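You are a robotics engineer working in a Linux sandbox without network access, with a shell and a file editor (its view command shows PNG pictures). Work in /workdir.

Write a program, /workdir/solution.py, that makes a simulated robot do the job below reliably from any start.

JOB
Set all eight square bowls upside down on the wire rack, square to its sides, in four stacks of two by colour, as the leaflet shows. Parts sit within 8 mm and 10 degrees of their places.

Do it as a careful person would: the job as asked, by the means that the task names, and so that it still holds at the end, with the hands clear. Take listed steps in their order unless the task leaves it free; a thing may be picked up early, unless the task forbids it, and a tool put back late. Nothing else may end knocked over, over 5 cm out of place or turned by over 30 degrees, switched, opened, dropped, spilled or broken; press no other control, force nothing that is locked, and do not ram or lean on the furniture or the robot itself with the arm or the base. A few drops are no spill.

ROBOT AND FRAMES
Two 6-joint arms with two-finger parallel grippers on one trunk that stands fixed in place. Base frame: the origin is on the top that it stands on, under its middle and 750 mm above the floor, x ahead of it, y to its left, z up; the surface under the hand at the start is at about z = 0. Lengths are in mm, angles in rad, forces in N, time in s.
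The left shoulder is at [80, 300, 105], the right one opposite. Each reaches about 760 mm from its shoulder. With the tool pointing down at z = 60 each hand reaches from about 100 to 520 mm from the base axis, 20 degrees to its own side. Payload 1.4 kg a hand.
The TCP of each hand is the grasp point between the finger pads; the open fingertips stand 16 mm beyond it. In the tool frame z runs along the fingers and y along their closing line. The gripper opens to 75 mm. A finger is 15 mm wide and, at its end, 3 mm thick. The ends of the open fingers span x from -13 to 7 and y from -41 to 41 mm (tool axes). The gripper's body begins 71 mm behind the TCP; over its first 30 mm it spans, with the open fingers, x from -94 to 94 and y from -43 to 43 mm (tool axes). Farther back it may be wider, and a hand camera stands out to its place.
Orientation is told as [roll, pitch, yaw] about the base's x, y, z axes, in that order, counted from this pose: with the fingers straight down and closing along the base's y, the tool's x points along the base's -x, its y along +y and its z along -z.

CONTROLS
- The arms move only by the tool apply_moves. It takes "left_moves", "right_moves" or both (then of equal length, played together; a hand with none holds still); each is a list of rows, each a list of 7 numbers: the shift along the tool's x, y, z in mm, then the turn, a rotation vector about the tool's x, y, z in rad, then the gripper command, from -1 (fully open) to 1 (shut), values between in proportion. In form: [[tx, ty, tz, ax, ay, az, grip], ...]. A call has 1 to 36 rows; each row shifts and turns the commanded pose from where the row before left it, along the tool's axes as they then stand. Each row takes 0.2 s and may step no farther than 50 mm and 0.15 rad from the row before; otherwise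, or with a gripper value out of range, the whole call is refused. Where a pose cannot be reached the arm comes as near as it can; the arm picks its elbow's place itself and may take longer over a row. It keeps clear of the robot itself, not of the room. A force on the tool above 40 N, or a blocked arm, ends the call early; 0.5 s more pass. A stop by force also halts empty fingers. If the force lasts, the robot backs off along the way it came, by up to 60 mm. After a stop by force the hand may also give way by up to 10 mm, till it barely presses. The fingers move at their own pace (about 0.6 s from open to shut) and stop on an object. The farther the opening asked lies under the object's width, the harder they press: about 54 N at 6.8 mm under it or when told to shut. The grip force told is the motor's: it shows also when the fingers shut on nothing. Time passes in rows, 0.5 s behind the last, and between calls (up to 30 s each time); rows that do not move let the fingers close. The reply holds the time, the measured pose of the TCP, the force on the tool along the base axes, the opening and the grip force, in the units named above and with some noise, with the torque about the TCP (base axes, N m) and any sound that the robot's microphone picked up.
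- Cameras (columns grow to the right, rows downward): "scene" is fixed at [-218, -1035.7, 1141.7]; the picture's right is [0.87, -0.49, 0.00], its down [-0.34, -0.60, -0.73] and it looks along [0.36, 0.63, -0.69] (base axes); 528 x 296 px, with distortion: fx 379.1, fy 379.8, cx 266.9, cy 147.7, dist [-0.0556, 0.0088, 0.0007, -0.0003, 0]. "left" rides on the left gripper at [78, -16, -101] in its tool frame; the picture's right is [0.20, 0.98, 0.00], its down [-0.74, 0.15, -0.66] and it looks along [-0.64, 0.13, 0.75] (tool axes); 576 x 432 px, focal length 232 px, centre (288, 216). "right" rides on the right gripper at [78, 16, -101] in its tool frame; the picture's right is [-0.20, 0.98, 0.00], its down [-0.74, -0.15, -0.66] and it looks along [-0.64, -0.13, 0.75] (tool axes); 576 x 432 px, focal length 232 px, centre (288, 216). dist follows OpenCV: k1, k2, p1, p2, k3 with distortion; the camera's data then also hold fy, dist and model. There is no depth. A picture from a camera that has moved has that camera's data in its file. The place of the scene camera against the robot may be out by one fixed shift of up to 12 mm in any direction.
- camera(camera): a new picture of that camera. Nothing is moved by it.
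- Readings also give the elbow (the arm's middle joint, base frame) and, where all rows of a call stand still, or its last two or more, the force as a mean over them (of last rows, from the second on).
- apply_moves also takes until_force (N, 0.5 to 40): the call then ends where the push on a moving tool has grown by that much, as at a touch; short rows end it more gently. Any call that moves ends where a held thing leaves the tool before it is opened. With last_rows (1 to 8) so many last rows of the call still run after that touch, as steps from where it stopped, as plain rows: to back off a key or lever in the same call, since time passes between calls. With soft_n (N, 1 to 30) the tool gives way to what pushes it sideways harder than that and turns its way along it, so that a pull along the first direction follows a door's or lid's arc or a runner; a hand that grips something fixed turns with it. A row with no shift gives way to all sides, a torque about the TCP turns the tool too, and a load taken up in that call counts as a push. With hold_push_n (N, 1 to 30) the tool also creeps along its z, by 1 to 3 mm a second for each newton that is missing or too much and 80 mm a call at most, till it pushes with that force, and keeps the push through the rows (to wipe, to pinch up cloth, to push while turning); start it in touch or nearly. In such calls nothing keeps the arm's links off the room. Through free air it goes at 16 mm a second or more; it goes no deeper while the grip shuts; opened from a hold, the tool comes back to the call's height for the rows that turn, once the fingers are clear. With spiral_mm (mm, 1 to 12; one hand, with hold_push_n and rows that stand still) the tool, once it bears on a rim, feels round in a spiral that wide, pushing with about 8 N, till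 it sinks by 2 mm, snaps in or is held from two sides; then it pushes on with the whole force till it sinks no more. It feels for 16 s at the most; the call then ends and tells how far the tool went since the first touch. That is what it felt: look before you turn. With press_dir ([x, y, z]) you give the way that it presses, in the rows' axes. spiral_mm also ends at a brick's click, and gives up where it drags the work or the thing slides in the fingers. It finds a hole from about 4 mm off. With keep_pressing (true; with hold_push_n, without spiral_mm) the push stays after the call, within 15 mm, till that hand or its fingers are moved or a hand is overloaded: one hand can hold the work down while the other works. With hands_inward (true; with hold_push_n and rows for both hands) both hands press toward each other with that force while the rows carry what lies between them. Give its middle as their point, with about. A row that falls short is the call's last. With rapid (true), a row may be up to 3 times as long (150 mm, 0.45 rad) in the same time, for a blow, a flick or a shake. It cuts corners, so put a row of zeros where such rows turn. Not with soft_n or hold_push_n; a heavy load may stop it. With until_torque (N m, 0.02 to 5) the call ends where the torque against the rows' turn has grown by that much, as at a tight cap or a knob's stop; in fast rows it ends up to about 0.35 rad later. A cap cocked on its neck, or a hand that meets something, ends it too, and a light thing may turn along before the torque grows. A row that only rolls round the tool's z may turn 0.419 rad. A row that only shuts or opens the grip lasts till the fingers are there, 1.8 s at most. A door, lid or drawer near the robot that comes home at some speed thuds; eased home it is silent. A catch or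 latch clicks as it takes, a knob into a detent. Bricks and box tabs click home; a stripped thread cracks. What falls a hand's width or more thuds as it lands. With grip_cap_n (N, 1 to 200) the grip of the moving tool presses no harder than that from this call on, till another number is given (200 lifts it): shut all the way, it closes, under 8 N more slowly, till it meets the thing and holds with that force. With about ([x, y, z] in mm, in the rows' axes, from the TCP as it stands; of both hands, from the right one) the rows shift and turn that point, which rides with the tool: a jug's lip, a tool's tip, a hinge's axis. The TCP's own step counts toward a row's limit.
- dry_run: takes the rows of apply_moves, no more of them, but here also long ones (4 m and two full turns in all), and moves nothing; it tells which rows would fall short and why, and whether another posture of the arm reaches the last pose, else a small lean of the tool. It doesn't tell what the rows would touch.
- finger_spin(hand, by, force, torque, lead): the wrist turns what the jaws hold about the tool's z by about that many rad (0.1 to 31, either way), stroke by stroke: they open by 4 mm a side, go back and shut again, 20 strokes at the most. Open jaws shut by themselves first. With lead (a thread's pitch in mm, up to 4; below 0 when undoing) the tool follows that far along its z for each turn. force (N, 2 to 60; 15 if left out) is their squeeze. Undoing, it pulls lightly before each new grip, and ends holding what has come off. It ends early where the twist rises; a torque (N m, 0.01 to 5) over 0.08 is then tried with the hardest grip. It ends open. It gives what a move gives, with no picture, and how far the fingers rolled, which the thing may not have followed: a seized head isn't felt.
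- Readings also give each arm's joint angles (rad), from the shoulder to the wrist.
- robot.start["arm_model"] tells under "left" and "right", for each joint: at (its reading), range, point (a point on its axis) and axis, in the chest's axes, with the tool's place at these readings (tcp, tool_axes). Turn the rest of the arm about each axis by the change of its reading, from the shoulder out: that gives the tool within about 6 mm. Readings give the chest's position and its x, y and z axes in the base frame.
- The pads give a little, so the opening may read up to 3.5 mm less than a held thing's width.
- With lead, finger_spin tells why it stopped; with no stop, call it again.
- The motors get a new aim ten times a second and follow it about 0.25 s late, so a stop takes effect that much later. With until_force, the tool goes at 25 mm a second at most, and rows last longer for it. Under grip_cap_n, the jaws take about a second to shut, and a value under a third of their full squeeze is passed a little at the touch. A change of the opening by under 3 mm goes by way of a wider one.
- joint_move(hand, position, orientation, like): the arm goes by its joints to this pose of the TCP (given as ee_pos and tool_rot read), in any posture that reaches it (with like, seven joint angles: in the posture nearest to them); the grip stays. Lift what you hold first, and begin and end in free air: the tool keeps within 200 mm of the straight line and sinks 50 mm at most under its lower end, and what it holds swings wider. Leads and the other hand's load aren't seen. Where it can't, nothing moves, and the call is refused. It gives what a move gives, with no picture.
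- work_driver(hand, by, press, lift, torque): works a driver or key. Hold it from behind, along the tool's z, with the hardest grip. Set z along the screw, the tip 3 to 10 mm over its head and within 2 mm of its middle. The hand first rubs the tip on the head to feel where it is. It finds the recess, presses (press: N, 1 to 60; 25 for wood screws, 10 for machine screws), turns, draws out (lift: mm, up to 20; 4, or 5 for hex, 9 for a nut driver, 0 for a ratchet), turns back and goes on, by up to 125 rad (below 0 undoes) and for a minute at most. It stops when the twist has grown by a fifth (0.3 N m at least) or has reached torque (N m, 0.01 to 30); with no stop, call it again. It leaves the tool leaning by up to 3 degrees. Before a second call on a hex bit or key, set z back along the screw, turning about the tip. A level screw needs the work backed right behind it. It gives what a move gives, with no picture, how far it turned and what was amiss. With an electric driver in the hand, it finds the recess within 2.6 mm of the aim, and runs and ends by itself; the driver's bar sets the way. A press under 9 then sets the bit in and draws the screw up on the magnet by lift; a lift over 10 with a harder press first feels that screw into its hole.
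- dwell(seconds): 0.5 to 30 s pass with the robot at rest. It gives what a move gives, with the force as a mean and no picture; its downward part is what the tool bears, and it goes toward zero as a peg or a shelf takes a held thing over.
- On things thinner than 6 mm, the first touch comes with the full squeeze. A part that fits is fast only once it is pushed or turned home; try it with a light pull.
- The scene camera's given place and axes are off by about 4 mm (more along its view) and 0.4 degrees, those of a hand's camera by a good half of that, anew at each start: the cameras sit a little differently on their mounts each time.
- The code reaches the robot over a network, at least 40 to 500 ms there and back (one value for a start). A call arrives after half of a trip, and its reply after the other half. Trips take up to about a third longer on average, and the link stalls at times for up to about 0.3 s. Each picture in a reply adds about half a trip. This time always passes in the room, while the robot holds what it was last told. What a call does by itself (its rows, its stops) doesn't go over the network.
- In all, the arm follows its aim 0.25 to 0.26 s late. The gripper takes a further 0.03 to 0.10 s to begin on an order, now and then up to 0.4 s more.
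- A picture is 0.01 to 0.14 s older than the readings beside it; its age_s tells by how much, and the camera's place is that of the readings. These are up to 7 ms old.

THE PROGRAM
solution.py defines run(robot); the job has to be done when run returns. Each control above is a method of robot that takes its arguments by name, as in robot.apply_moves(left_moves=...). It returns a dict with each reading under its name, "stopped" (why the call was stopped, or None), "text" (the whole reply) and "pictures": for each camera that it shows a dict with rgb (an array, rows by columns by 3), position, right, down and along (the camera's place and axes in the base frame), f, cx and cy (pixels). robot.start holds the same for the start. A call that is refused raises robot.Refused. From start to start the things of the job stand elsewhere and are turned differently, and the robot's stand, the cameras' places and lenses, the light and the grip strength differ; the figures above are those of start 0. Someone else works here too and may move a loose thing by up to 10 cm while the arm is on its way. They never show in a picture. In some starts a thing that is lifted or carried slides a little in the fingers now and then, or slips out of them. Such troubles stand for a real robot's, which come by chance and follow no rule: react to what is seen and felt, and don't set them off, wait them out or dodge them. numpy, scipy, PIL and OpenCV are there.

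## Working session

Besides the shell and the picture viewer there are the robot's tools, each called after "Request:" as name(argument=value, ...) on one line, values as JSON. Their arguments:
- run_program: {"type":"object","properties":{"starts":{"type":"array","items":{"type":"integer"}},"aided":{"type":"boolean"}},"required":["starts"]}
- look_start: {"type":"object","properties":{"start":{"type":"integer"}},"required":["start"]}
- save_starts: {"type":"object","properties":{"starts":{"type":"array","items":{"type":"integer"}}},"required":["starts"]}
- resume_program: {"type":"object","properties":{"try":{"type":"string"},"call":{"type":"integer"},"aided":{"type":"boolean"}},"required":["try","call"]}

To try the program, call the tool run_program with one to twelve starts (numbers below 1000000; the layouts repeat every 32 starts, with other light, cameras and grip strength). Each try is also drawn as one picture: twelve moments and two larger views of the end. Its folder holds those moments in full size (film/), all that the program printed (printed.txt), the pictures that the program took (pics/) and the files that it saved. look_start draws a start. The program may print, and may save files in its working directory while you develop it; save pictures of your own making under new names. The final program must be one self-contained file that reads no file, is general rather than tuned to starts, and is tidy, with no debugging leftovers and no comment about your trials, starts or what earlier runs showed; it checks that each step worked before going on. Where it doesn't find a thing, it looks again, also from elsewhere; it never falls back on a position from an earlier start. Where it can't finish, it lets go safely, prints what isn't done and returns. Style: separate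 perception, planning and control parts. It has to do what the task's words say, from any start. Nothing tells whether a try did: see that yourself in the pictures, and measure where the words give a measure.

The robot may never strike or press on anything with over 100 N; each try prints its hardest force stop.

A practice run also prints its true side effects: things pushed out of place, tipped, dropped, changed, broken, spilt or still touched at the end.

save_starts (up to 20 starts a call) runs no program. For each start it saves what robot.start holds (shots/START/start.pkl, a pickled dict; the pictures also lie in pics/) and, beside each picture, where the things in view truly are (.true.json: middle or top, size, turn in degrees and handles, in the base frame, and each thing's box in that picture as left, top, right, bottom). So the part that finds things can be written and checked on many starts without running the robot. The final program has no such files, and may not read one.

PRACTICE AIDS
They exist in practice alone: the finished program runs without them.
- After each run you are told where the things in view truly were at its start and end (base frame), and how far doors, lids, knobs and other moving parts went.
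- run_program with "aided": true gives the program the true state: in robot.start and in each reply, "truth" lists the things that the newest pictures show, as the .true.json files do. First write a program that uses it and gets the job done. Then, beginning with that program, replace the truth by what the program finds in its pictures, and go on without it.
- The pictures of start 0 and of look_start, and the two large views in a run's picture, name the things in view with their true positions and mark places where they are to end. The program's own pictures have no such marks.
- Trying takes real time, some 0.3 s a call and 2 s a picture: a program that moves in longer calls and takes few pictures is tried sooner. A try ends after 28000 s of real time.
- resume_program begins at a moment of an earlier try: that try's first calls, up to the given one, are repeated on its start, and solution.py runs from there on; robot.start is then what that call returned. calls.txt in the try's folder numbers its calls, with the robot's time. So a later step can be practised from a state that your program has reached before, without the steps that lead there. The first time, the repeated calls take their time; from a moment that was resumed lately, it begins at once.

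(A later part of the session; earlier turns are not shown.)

View /tmp/a.png

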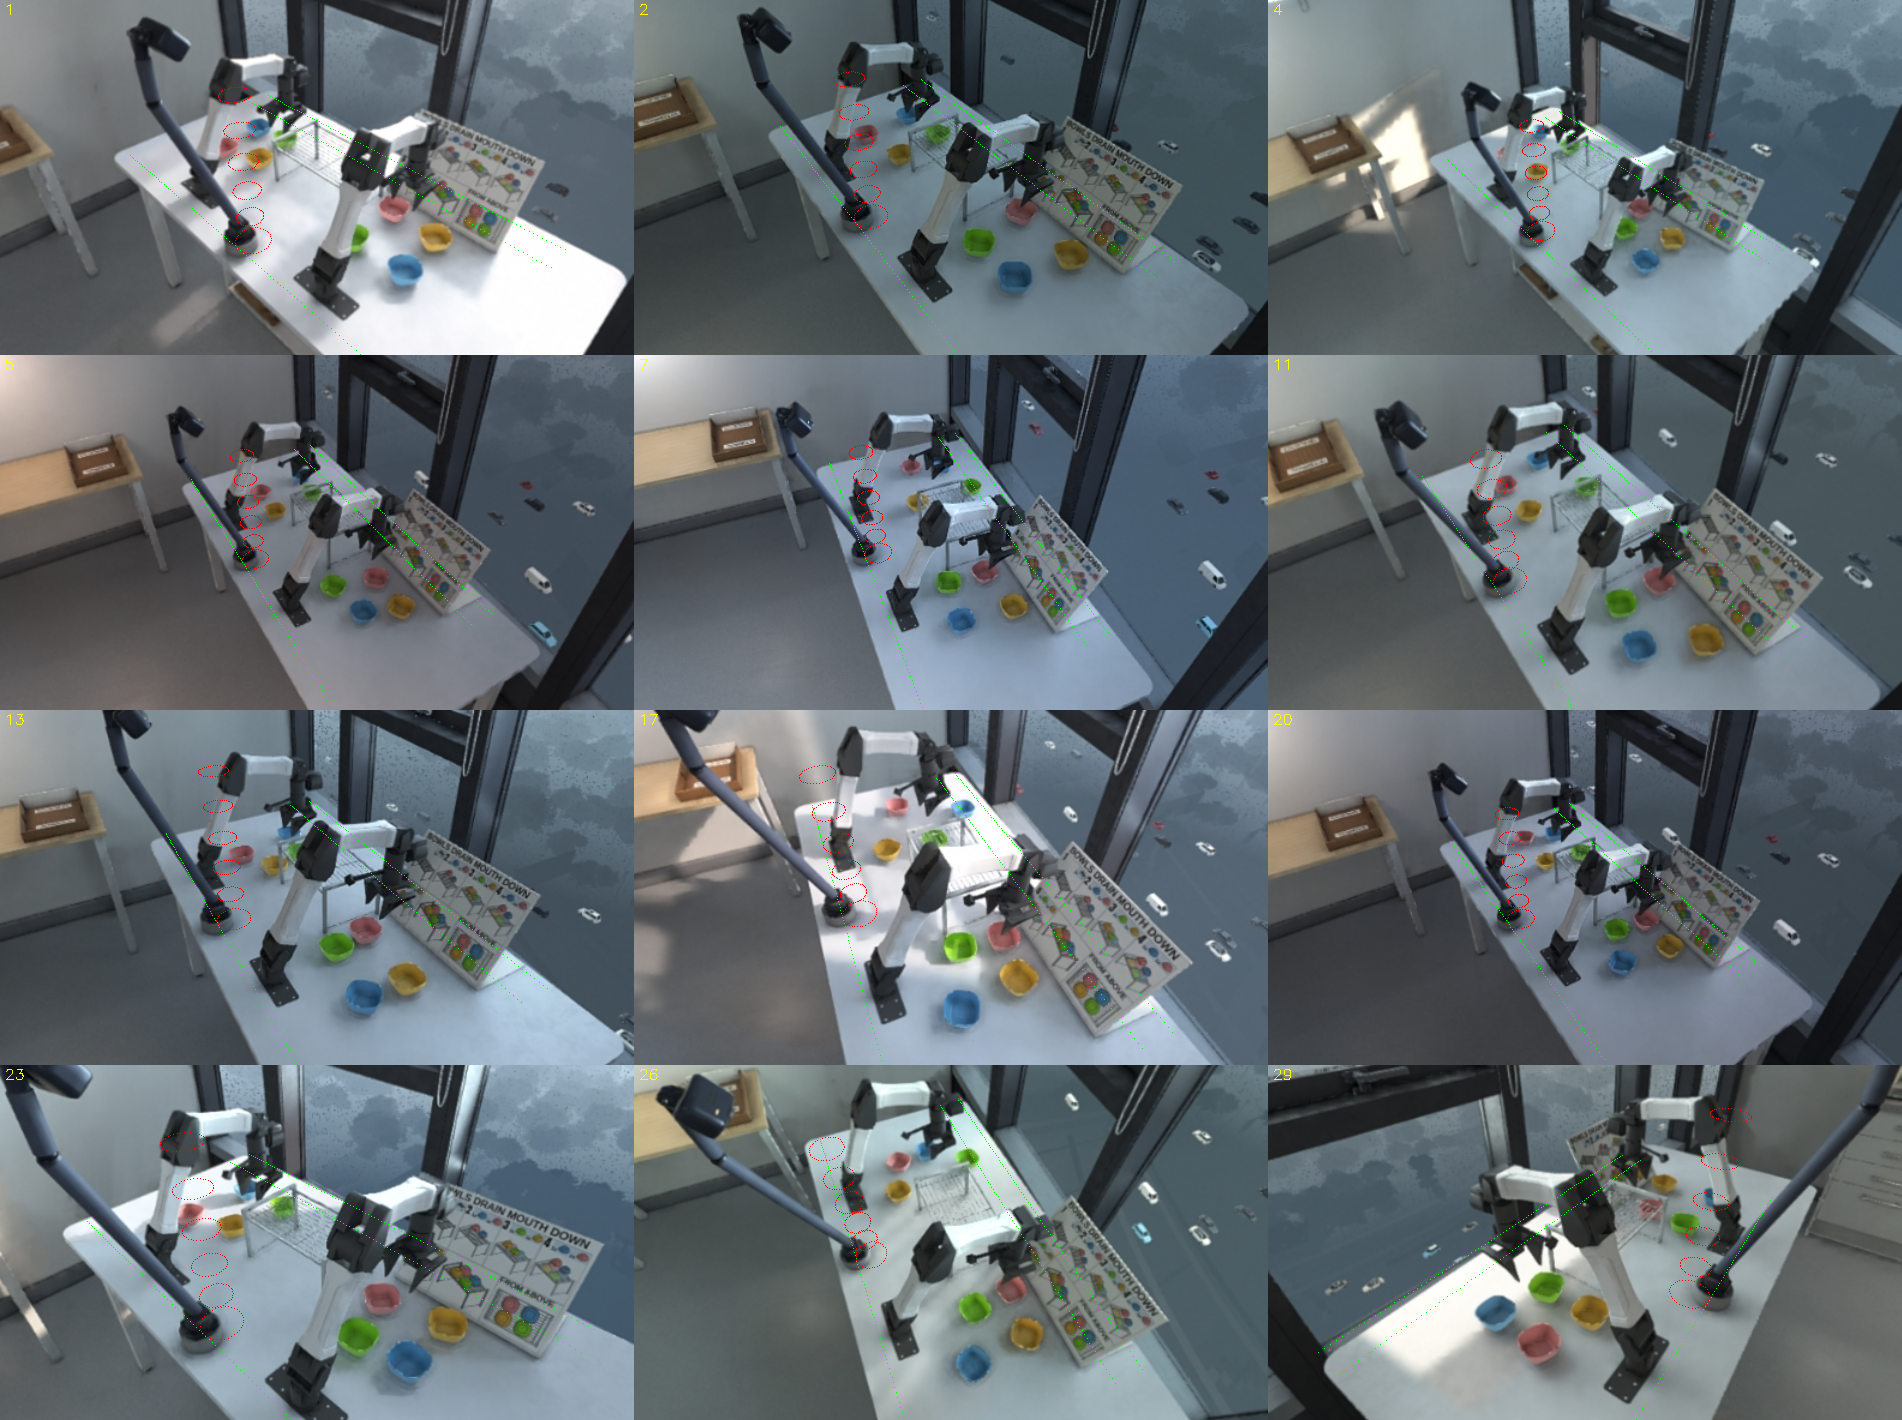

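```bash
cd /workdir; ls src dev runs; cat src/a_geometry.py src/b_world.py
```

```text
dev:
__pycache__
fit_finger.py
kin.py
last.sh
lib.py
mont.py
rack_ba.py
rackfit.py
rec.py
search_ho.py
simple.py

runs:
003_start8
004_start0
005_start0
006_start0
007_start0
008_start0
009_start0
010_start0
011_start0
012_start0
013_start0
014_start0
014_start1

src:
a_geometry.py
b_world.py
c1_view.py
c2_fingers.py
c3_bowls.py
c4_rack.py
d_kinematics.py
e_space.py
g_arm.py
import itertools

import cv2
import numpy as np
from scipy import ndimage
from scipy.spatial.transform import Rotation

HANDS = ("left", "right")
OTHER = {"left": "right", "right": "left"}
TOOL_DOWN = np.diag([-1.0, 1.0, -1.0])


# ----------------------------------------------------------------------------
# Geometry: poses are 4x4 matrices in mm
# ----------------------------------------------------------------------------

def frame(rot=None, pos=(0, 0, 0)):
    pose = np.eye(4)
    if rot is not None:
        pose[:3, :3] = rot
    pose[:3, 3] = pos
    return pose


def shift(x=0.0, y=0.0, z=0.0):
    return frame(pos=(x, y, z))


def turn(x=0.0, y=0.0, z=0.0):
    return frame(cv2.Rodrigues(np.array([x, y, z], float))[0])


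def inverse(pose):
    return frame(pose[:3, :3].T, -pose[:3, :3].T @ pose[:3, 3])


def carry(pose, points):
    return np.asarray(points, float) @ pose[:3, :3].T + pose[:3, 3]


def step_between(a, b):
    """Shift and rotation vector, along the axes of a, that lead from a to b."""
    delta = inverse(a) @ b
    return np.r_[delta[:3, 3], Rotation.from_matrix(delta[:3, :3]).as_rotvec()]


def stepped(pose, step):
    return pose @ frame(turn(*step[3:])[:3, :3], step[:3])


def apart(a, b):
    """Distance in mm and angle in degrees between two poses."""
    step = step_between(a, b)
    return np.linalg.norm(step[:3]), np.degrees(np.linalg.norm(step[3:]))


def straight_line(a, b, count):
    step = step_between(a, b)
    return [stepped(a, step * k / count) for k in range(1, count + 1)]


def unit(vectors):
    vectors = np.asarray(vectors, float)
    return vectors / np.maximum(np.linalg.norm(vectors, axis=-1, keepdims=True), 1e-9)


def tool_pose(reading, hand):
    rot = Rotation.from_euler("xyz", reading[hand + "_tool_rot"]).as_matrix()
    return frame(rot @ TOOL_DOWN, reading[hand + "_ee_pos"])


def tool_angles(pose):
    rot = pose[:3, :3] @ TOOL_DOWN
    yaw = np.arctan2(rot[1, 0], rot[0, 0])
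    rest = turn(z=-yaw)[:3, :3] @ rot
    return [float(np.arctan2(-rest[1, 2], rest[1, 1])), float(np.arctan2(-rest[2, 0], rest[0, 0])), float(yaw)]
COLOURS = {"pink": (0.42, 0.01), "yellow": (0.49, 0.38), "green": (-0.02, 0.68), "blue": (-0.42, -0.2)}
BOWL_HEIGHT = 44.0
BOWL_PROFILE = np.array([(2, 26.5, 4.8), (3.5, 29.5, 4.55), (6, 32.8, 4.25), (9, 35.4, 3.9), (13, 38.0, 3.6),
                         (18, 40.3, 3.25), (25, 42.8, 3.05), (34, 45.1, 2.97), (44, 47.0, 2.95)])
BOWL_FOOT = np.array([(0, 25, 5.5), (2, 25, 5.5)], float)


def rings(profile, count=64):
    """Points round the bowl, from its middle, for rows of height, half width and squareness."""
    angles = np.arange(count) * 2 * np.pi / count
    height, half, power = profile.T[..., None]
    radius = half / (np.abs(np.cos(angles)) ** power + np.abs(np.sin(angles)) ** power) ** (1 / power)
    points = np.stack([radius * np.cos(angles), radius * np.sin(angles), height + 0 * angles - BOWL_HEIGHT / 2], -1)
    return points.reshape(-1, 3)


BOWL_SHAPE = rings(np.vstack([BOWL_FOOT[:1], BOWL_PROFILE]))
FINGER = np.array([(14.6, -7.1, 5.85, 2.5), (9.9, -11.0, 5.93, 3.36), (-0.1, -19.2, 6.1, 4.98),
                   (-13.1, -29.9, 6.3, 7.21), (-28.1, -42.2, 6.56, 13.24), (-43.1, -54.5, 6.8, 19.26),
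                   (-57.0, -66.0, 7.0, 27.0), (-72.0, -75.0, -6.0, 26.0)])
GRIPPER_BODY = np.array(list(itertools.product((-80, -12), (-50, 50), (-68, -100))), float)


def finger_corners(opening, side, heights):
    """Corners of a finger's sections in the tool frame: inner far, inner near, outer near, outer far."""
    far, near, thick = (np.interp(-np.asarray(heights), -FINGER[:, 0], FINGER[:, k]) for k in (1, 2, 3))
    inner = side * (opening / 2 + 0.029 * (FINGER[0, 0] - heights))
    outer = side * (opening / 2 + thick)
    return np.stack([np.c_[x, y, heights] for x, y in ((far, inner), (near, inner), (near, outer), (far, outer))], 1)


def hand_bodies(opening):
    """The hand as convex bodies in the tool frame."""
    bodies = [GRIPPER_BODY]
    for side in (1, -1):
        corners = finger_corners(opening, side, FINGER[:, 0])
        bodies += [corners[a:b].reshape(-1, 3) for a, b in ((0, 4), (3, 8))]
    return bodies


RACK_BARS = np.array([
    (-105.5, 153.8, 160.2, 105.5, 165, 171), (-105.5, -165, 160.2, 105.5, -153.8, 171),
    (96.2, -154, 145.2, 103.8, 154, 152.6), (-104, -154, 144.9, -96.6, 154, 152.1),
    (94.8, 153, 5, 105.5, 164, 160), (94.5, -165.3, 5, 105.5, -154.2, 160),
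    (-105.5, 153, 5, -95, 164.3, 160), (-105.5, -165.3, 5, -94.8, -154.2, 160)]).reshape(-1, 2, 3)
RACK_WIRES = np.array([((x, -145, 148), (x, 152, 148)) for x in 78.8 - 16.57 * np.arange(11)]
                      + [((-95, y, 145.3), (95, y, 145.3)) for y in (137, -44.7, -133.9)])
WIRE_RADIUS = 1.4
```

```bash
cd /workdir; cat src/c1_view.py src/c2_fingers.py src/c3_bowls.py
```

```text
# ----------------------------------------------------------------------------
# Perception
# ----------------------------------------------------------------------------

def chroma(rgb):
    """Colour as a point of the plane, grey at the origin, apart from brightness."""
    red, green, blue = rgb[..., 0], rgb[..., 1], rgb[..., 2]
    top = np.maximum(np.maximum(red, green), blue) + 8
    return np.stack([(red - 0.5 * (green + blue)) / top, 0.866 * (green - blue) / top], -1)


def sample(image, pixels):
    """Bilinear samples of an image at pixels of any shape."""
    flat = np.asarray(pixels, np.float32).reshape(-1, 2)
    grid = np.resize(flat, (len(flat) // 512 + 1, 512, 2))
    values = cv2.remap(image, grid, None, cv2.INTER_LINEAR, borderMode=cv2.BORDER_REPLICATE)
    return values.reshape((-1,) + image.shape[2:])[:len(flat)].reshape(np.shape(pixels)[:-1] + image.shape[2:])


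class View:
    """A picture, freed of distortion, with the pose that was told for its camera."""

    def __init__(self, picture, white=None):
        self.focal = np.array([picture["f"], picture.get("fy", picture["f"])])
        self.middle = np.array([picture["cx"], picture["cy"]]) - 0.5
        self.rgb = np.asarray(picture["rgb"], np.float32)
        if np.any(picture.get("dist", 0)):
            lens = np.array([[self.focal[0], 0, self.middle[0]], [0, self.focal[1], self.middle[1]], [0, 0, 1]])
            self.rgb = cv2.undistort(self.rgb, lens, np.array(picture["dist"], float))
        axes = np.array([picture["right"], picture["down"], picture["along"]]).T
        self.pose = frame(Rotation.from_matrix(axes).as_matrix(), picture["position"])
        self.size = np.array(self.rgb.shape[1::-1])
        self.hidden = np.zeros(self.rgb.shape[:2], np.uint8)
        self.white = self.find_white() if white is None else white
        self.soft = cv2.GaussianBlur(self.rgb, (0, 0), 0.7)
        self.shades = np.log(self.soft + 25)
        self.chroma = chroma(self.soft * (self.white.mean() / self.white).astype(np.float32))
        self._likeness = {}

    def find_white(self):
        """The colour of the bright, nearly grey things, chiefly the table."""
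        pixels = self.rgb[::4, ::4].reshape(-1, 3)
        pixels = pixels[np.linalg.norm(chroma(pixels), axis=1) < 0.3]
        level = pixels.mean(axis=1)
        bright = pixels[(level >= np.percentile(level, 45)) & (level <= np.percentile(level, 92))]
        return np.maximum(np.median(bright, axis=0), 1.0)

    def likeness(self, colour):
        """About 1 where the picture has that bowl colour and 0 where it is grey."""
        if colour not in self._likeness:
            aim = np.array(COLOURS[colour], np.float32)
            aim /= aim @ aim
            along, across = self.chroma @ aim, np.abs(self.chroma @ np.array([-aim[1], aim[0]]))
            self._likeness[colour] = np.clip(along - 2.0 * np.maximum(across - 0.15, 0), -0.2, 0.9).astype(np.float32)
        return self._likeness[colour]

    def project(self, points):
        """Pixels of points that are given in the camera's frame."""
        return points[..., :2] / np.maximum(points[..., 2:], 1.0) * self.focal + self.middle

    def rays(self, pixels):
        flat = (np.asarray(pixels, float) - self.middle) / self.focal
        return np.concatenate([flat, np.ones_like(flat[..., :1])], -1)

    def shows(self, pixels, border=3):
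        """Which pixels lie in the picture and behind no known thing."""
        inside = ((pixels >= border) & (pixels <= self.size - 1 - border)).all(axis=-1)
        cells = np.clip(np.round(pixels), 0, self.size - 1).astype(int)
        return inside & (self.hidden[cells[..., 1], cells[..., 0]] == 0)

    def covered(self, bodies, grow=0):
        """Mask of convex bodies, each a set of points in the camera's frame."""
        mask = np.zeros_like(self.hidden)
        for points in bodies:
            points = points[points[:, 2] > 8]
            if len(points) >= 3:
                pixels = np.clip(self.project(points), -4000, 4000)
                cv2.fillConvexPoly(mask, cv2.convexHull(np.round(pixels * 8).astype(np.int32)), 1, shift=3)
        if grow:
            mask = cv2.dilate(mask, cv2.getStructuringElement(cv2.MORPH_ELLIPSE, (2 * grow + 1, 2 * grow + 1)))
        return mask

    def normal_slopes(self, pose, points, normals):
        """How many pixels points move along their normals for a step of the body's pose."""
        seen = carry(pose, points)
        scaled = normals * self.focal / seen[:, 2:]
        pull = np.c_[scaled, -(scaled * seen[:, :2]).sum(axis=1) / seen[:, 2]] @ pose[:3, :3]
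        return np.c_[pull, np.cross(points, pull)]


def spread(mm, degrees):
    """Information matrix of a pose that is known to about so many mm and degrees."""
    sigmas = np.r_[np.broadcast_to(mm, 3), np.radians(np.broadcast_to(degrees, 3))]
    return np.diag(1.0 / sigmas ** 2)


def transport(pose):
    """Turns a small step of a frame into the same motion, told as a step of a body at that pose in it."""
    back = inverse(pose)
    rot, cross = back[:3, :3], np.cross(back[:3, 3], back[:3, :3].T).T
    return np.block([[rot, cross], [np.zeros((3, 3)), rot]])


def seen_with(pose, body, camera):
    """Information on a body's pose in a camera, from that on the body and that on the camera."""
    lever = transport(pose)
    return np.linalg.inv(np.linalg.inv(body) + lever @ np.linalg.inv(camera) @ lever.T)


def robust_step(slopes, gaps, weights, scale, pull, information):
    """Gauss-Newton step that closes the gaps, ignores stray ones and heeds a prior."""
    step = np.zeros(len(pull))
    for _ in range(4):
        trust = weights / (1 + ((gaps - slopes @ step) / scale) ** 2) ** 2
        normal = slopes.T @ (slopes * trust[:, None]) + information
        step = np.linalg.solve(normal, slopes.T @ (trust * gaps) + information @ pull)
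    return step, normal


def refine_edges(view, pixels, normals):
    """Offsets along the normals to where the colour is halfway between its two sides."""
    offsets = np.arange(-3, 3.01, 0.5)
    colours = sample(view.rgb, pixels[:, None] + offsets[:, None] * normals[:, None])
    inner, outer = colours[:, :2].mean(axis=1), colours[:, -2:].mean(axis=1)
    change = inner - outer
    share = ((colours - outer[:, None]) * change[:, None]).sum(-1) / ((change ** 2).sum(-1)[:, None] + 1)
    return 0.5 * (np.clip(share, 0, 1).sum(axis=1) - len(offsets) / 2)


def find_steps(view, image, pixels, normals, reach):
    """The strongest fall of an image along each normal: its offset and its height."""
    offsets = np.arange(-reach - 4, reach + 4.01, 1.0)
    spots = pixels[:, None] + offsets[:, None] * normals[:, None]
    values = sample(image, spots)
    sums = values[:, :-2] + values[:, 1:-1] + values[:, 2:]
    falls = (sums[:, 1:-5] - sums[:, 5:-1]) / 3
    clear = view.shows(spots)
    falls *= clear[:, 1:-7] & clear[:, 4:-4] & clear[:, 7:-1]
    offsets = offsets[4:-4]
    best = np.argmax(falls * (1 - 0.4 * (offsets / reach) ** 2), axis=1)
    return offsets[best], falls[np.arange(len(best)), best]
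def finger_outline(view, tool, opening):
    """Points on the edges of both fingers that the hand's camera sees, with pixels and normals."""
    points, ahead = [], []
    for side in (1, -1):
        tip = finger_corners(opening, side, FINGER[:1, 0])[0]
        lines = [finger_corners(opening, side, np.linspace(13.5, -26, 25))[:, 0],
                 finger_corners(opening, side, np.linspace(13.5, -42, 31))[:, 2],
                 np.linspace(tip[0], tip[1] * [1, 1, 1], 7)[1:]]
        points += [line[:-1] for line in lines]
        ahead += [line[1:] for line in lines]
    points = np.vstack(points)
    pixels = view.project(carry(tool, points))
    along = unit(view.project(carry(tool, np.vstack(ahead))) - pixels)
    return points, pixels, np.c_[along[:, 1], -along[:, 0]]


def find_camera_mount(view, told_tool, opening):
    """The camera's true pose in the tool frame, from where its picture shows the open fingers."""
    told = inverse(view.pose) @ told_tool

    def contrast(spots, normals):
        return np.linalg.norm(sample(view.shades, spots + normals) - sample(view.shades, spots - normals), axis=-1)

    _, pixels, normals = finger_outline(view, told, opening)
    shifts = np.array(list(itertools.product(range(-16, 17, 2), repeat=2)))
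    best = shifts[np.minimum(contrast(pixels + shifts[:, None], 2 * normals), 1.5).mean(axis=1).argmax()]
    error = np.r_[told[:3, :3].T @ np.r_[0.55 * best, 0], 0, 0, 0]
    for reach in (7, 6, 5, 4, 3, 3, 3, 2, 2, 2):
        tool = stepped(told, error)
        points, pixels, normals = finger_outline(view, tool, opening)
        offsets = np.arange(-reach, reach + 0.1, 0.5)
        strength = contrast(pixels[:, None] + offsets[:, None] * normals[:, None], normals[:, None])
        gaps = offsets[strength.argmax(axis=1)]
        gaps += np.clip(refine_edges(view, pixels + gaps[:, None] * normals, normals), -1, 1)
        found = strength.max(axis=1) > 0.25
        error += robust_step(view.normal_slopes(tool, points, normals), gaps, 4.0 * found, max(0.6, reach / 2.5),
                             -error, spread(2.5, 0.3))[0]
    return inverse(stepped(told, error)), np.mean(found & (np.abs(gaps) < 1))
def bowl_outline(view, pose, count=120):
    """Evenly spaced points of a bowl's outline: on the bowl, as pixels, and their outward normals."""
    pixels = view.project(carry(pose, BOWL_SHAPE))
    hull = cv2.convexHull(pixels.astype(np.float32), returnPoints=False)[:, 0]
    after = np.roll(hull, -1)
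    sides = pixels[after] - pixels[hull]
    lengths = np.maximum(np.linalg.norm(sides, axis=1), 1e-6)
    ends = np.cumsum(lengths)
    marks = (np.arange(count) + 0.5) * ends[-1] / count
    k = np.searchsorted(ends, marks)
    share = (1 - (ends[k] - marks) / lengths[k])[:, None]
    points = BOWL_SHAPE[hull[k]] * (1 - share) + BOWL_SHAPE[after[k]] * share
    return points, view.project(carry(pose, points)), unit(np.c_[sides[k, 1], -sides[k, 0]])


class Fit:
    """A body's pose in a camera's frame, how much of it was seen and matched, and how sure the pose is."""

    def __init__(self, pose, seen, matched, information):
        self.pose, self.seen, self.matched, self.information = pose, seen, matched, information


def fit_bowl(view, colour, guess, information, reaches=(24, 16, 10, 6, 4, 3, 3, 2, 2)):
    """Moves a guessed bowl until its outline lies on the edge of its colour."""
    likeness = view.likeness(colour)
    pose = guess
    for reach in reaches:
        points, pixels, normals = bowl_outline(view, pose)
        gaps, falls = find_steps(view, likeness, pixels, normals, reach)
        edges = pixels + gaps[:, None] * normals
        found = (falls > 0.16) & (sample(likeness, edges - 3 * normals) > 0.3)
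        if reach <= 4:
            gaps = gaps + np.clip(refine_edges(view, edges, normals), -1.5, 1.5)
        noise = max(0.7, reach / 3.0)
        step, normal = robust_step(view.normal_slopes(pose, points, normals), gaps, found * 0.5 / noise ** 2,
                                   1.5 * noise, step_between(pose, guess), information)
        pose = stepped(pose, step)
    seen = view.shows(pixels + 4 * normals) & view.shows(pixels - 4 * normals)
    matched = (seen & found & (np.abs(gaps) < 1.5)).sum() / max(seen.sum(), 1)
    return Fit(pose, seen.mean(), matched, normal)
```

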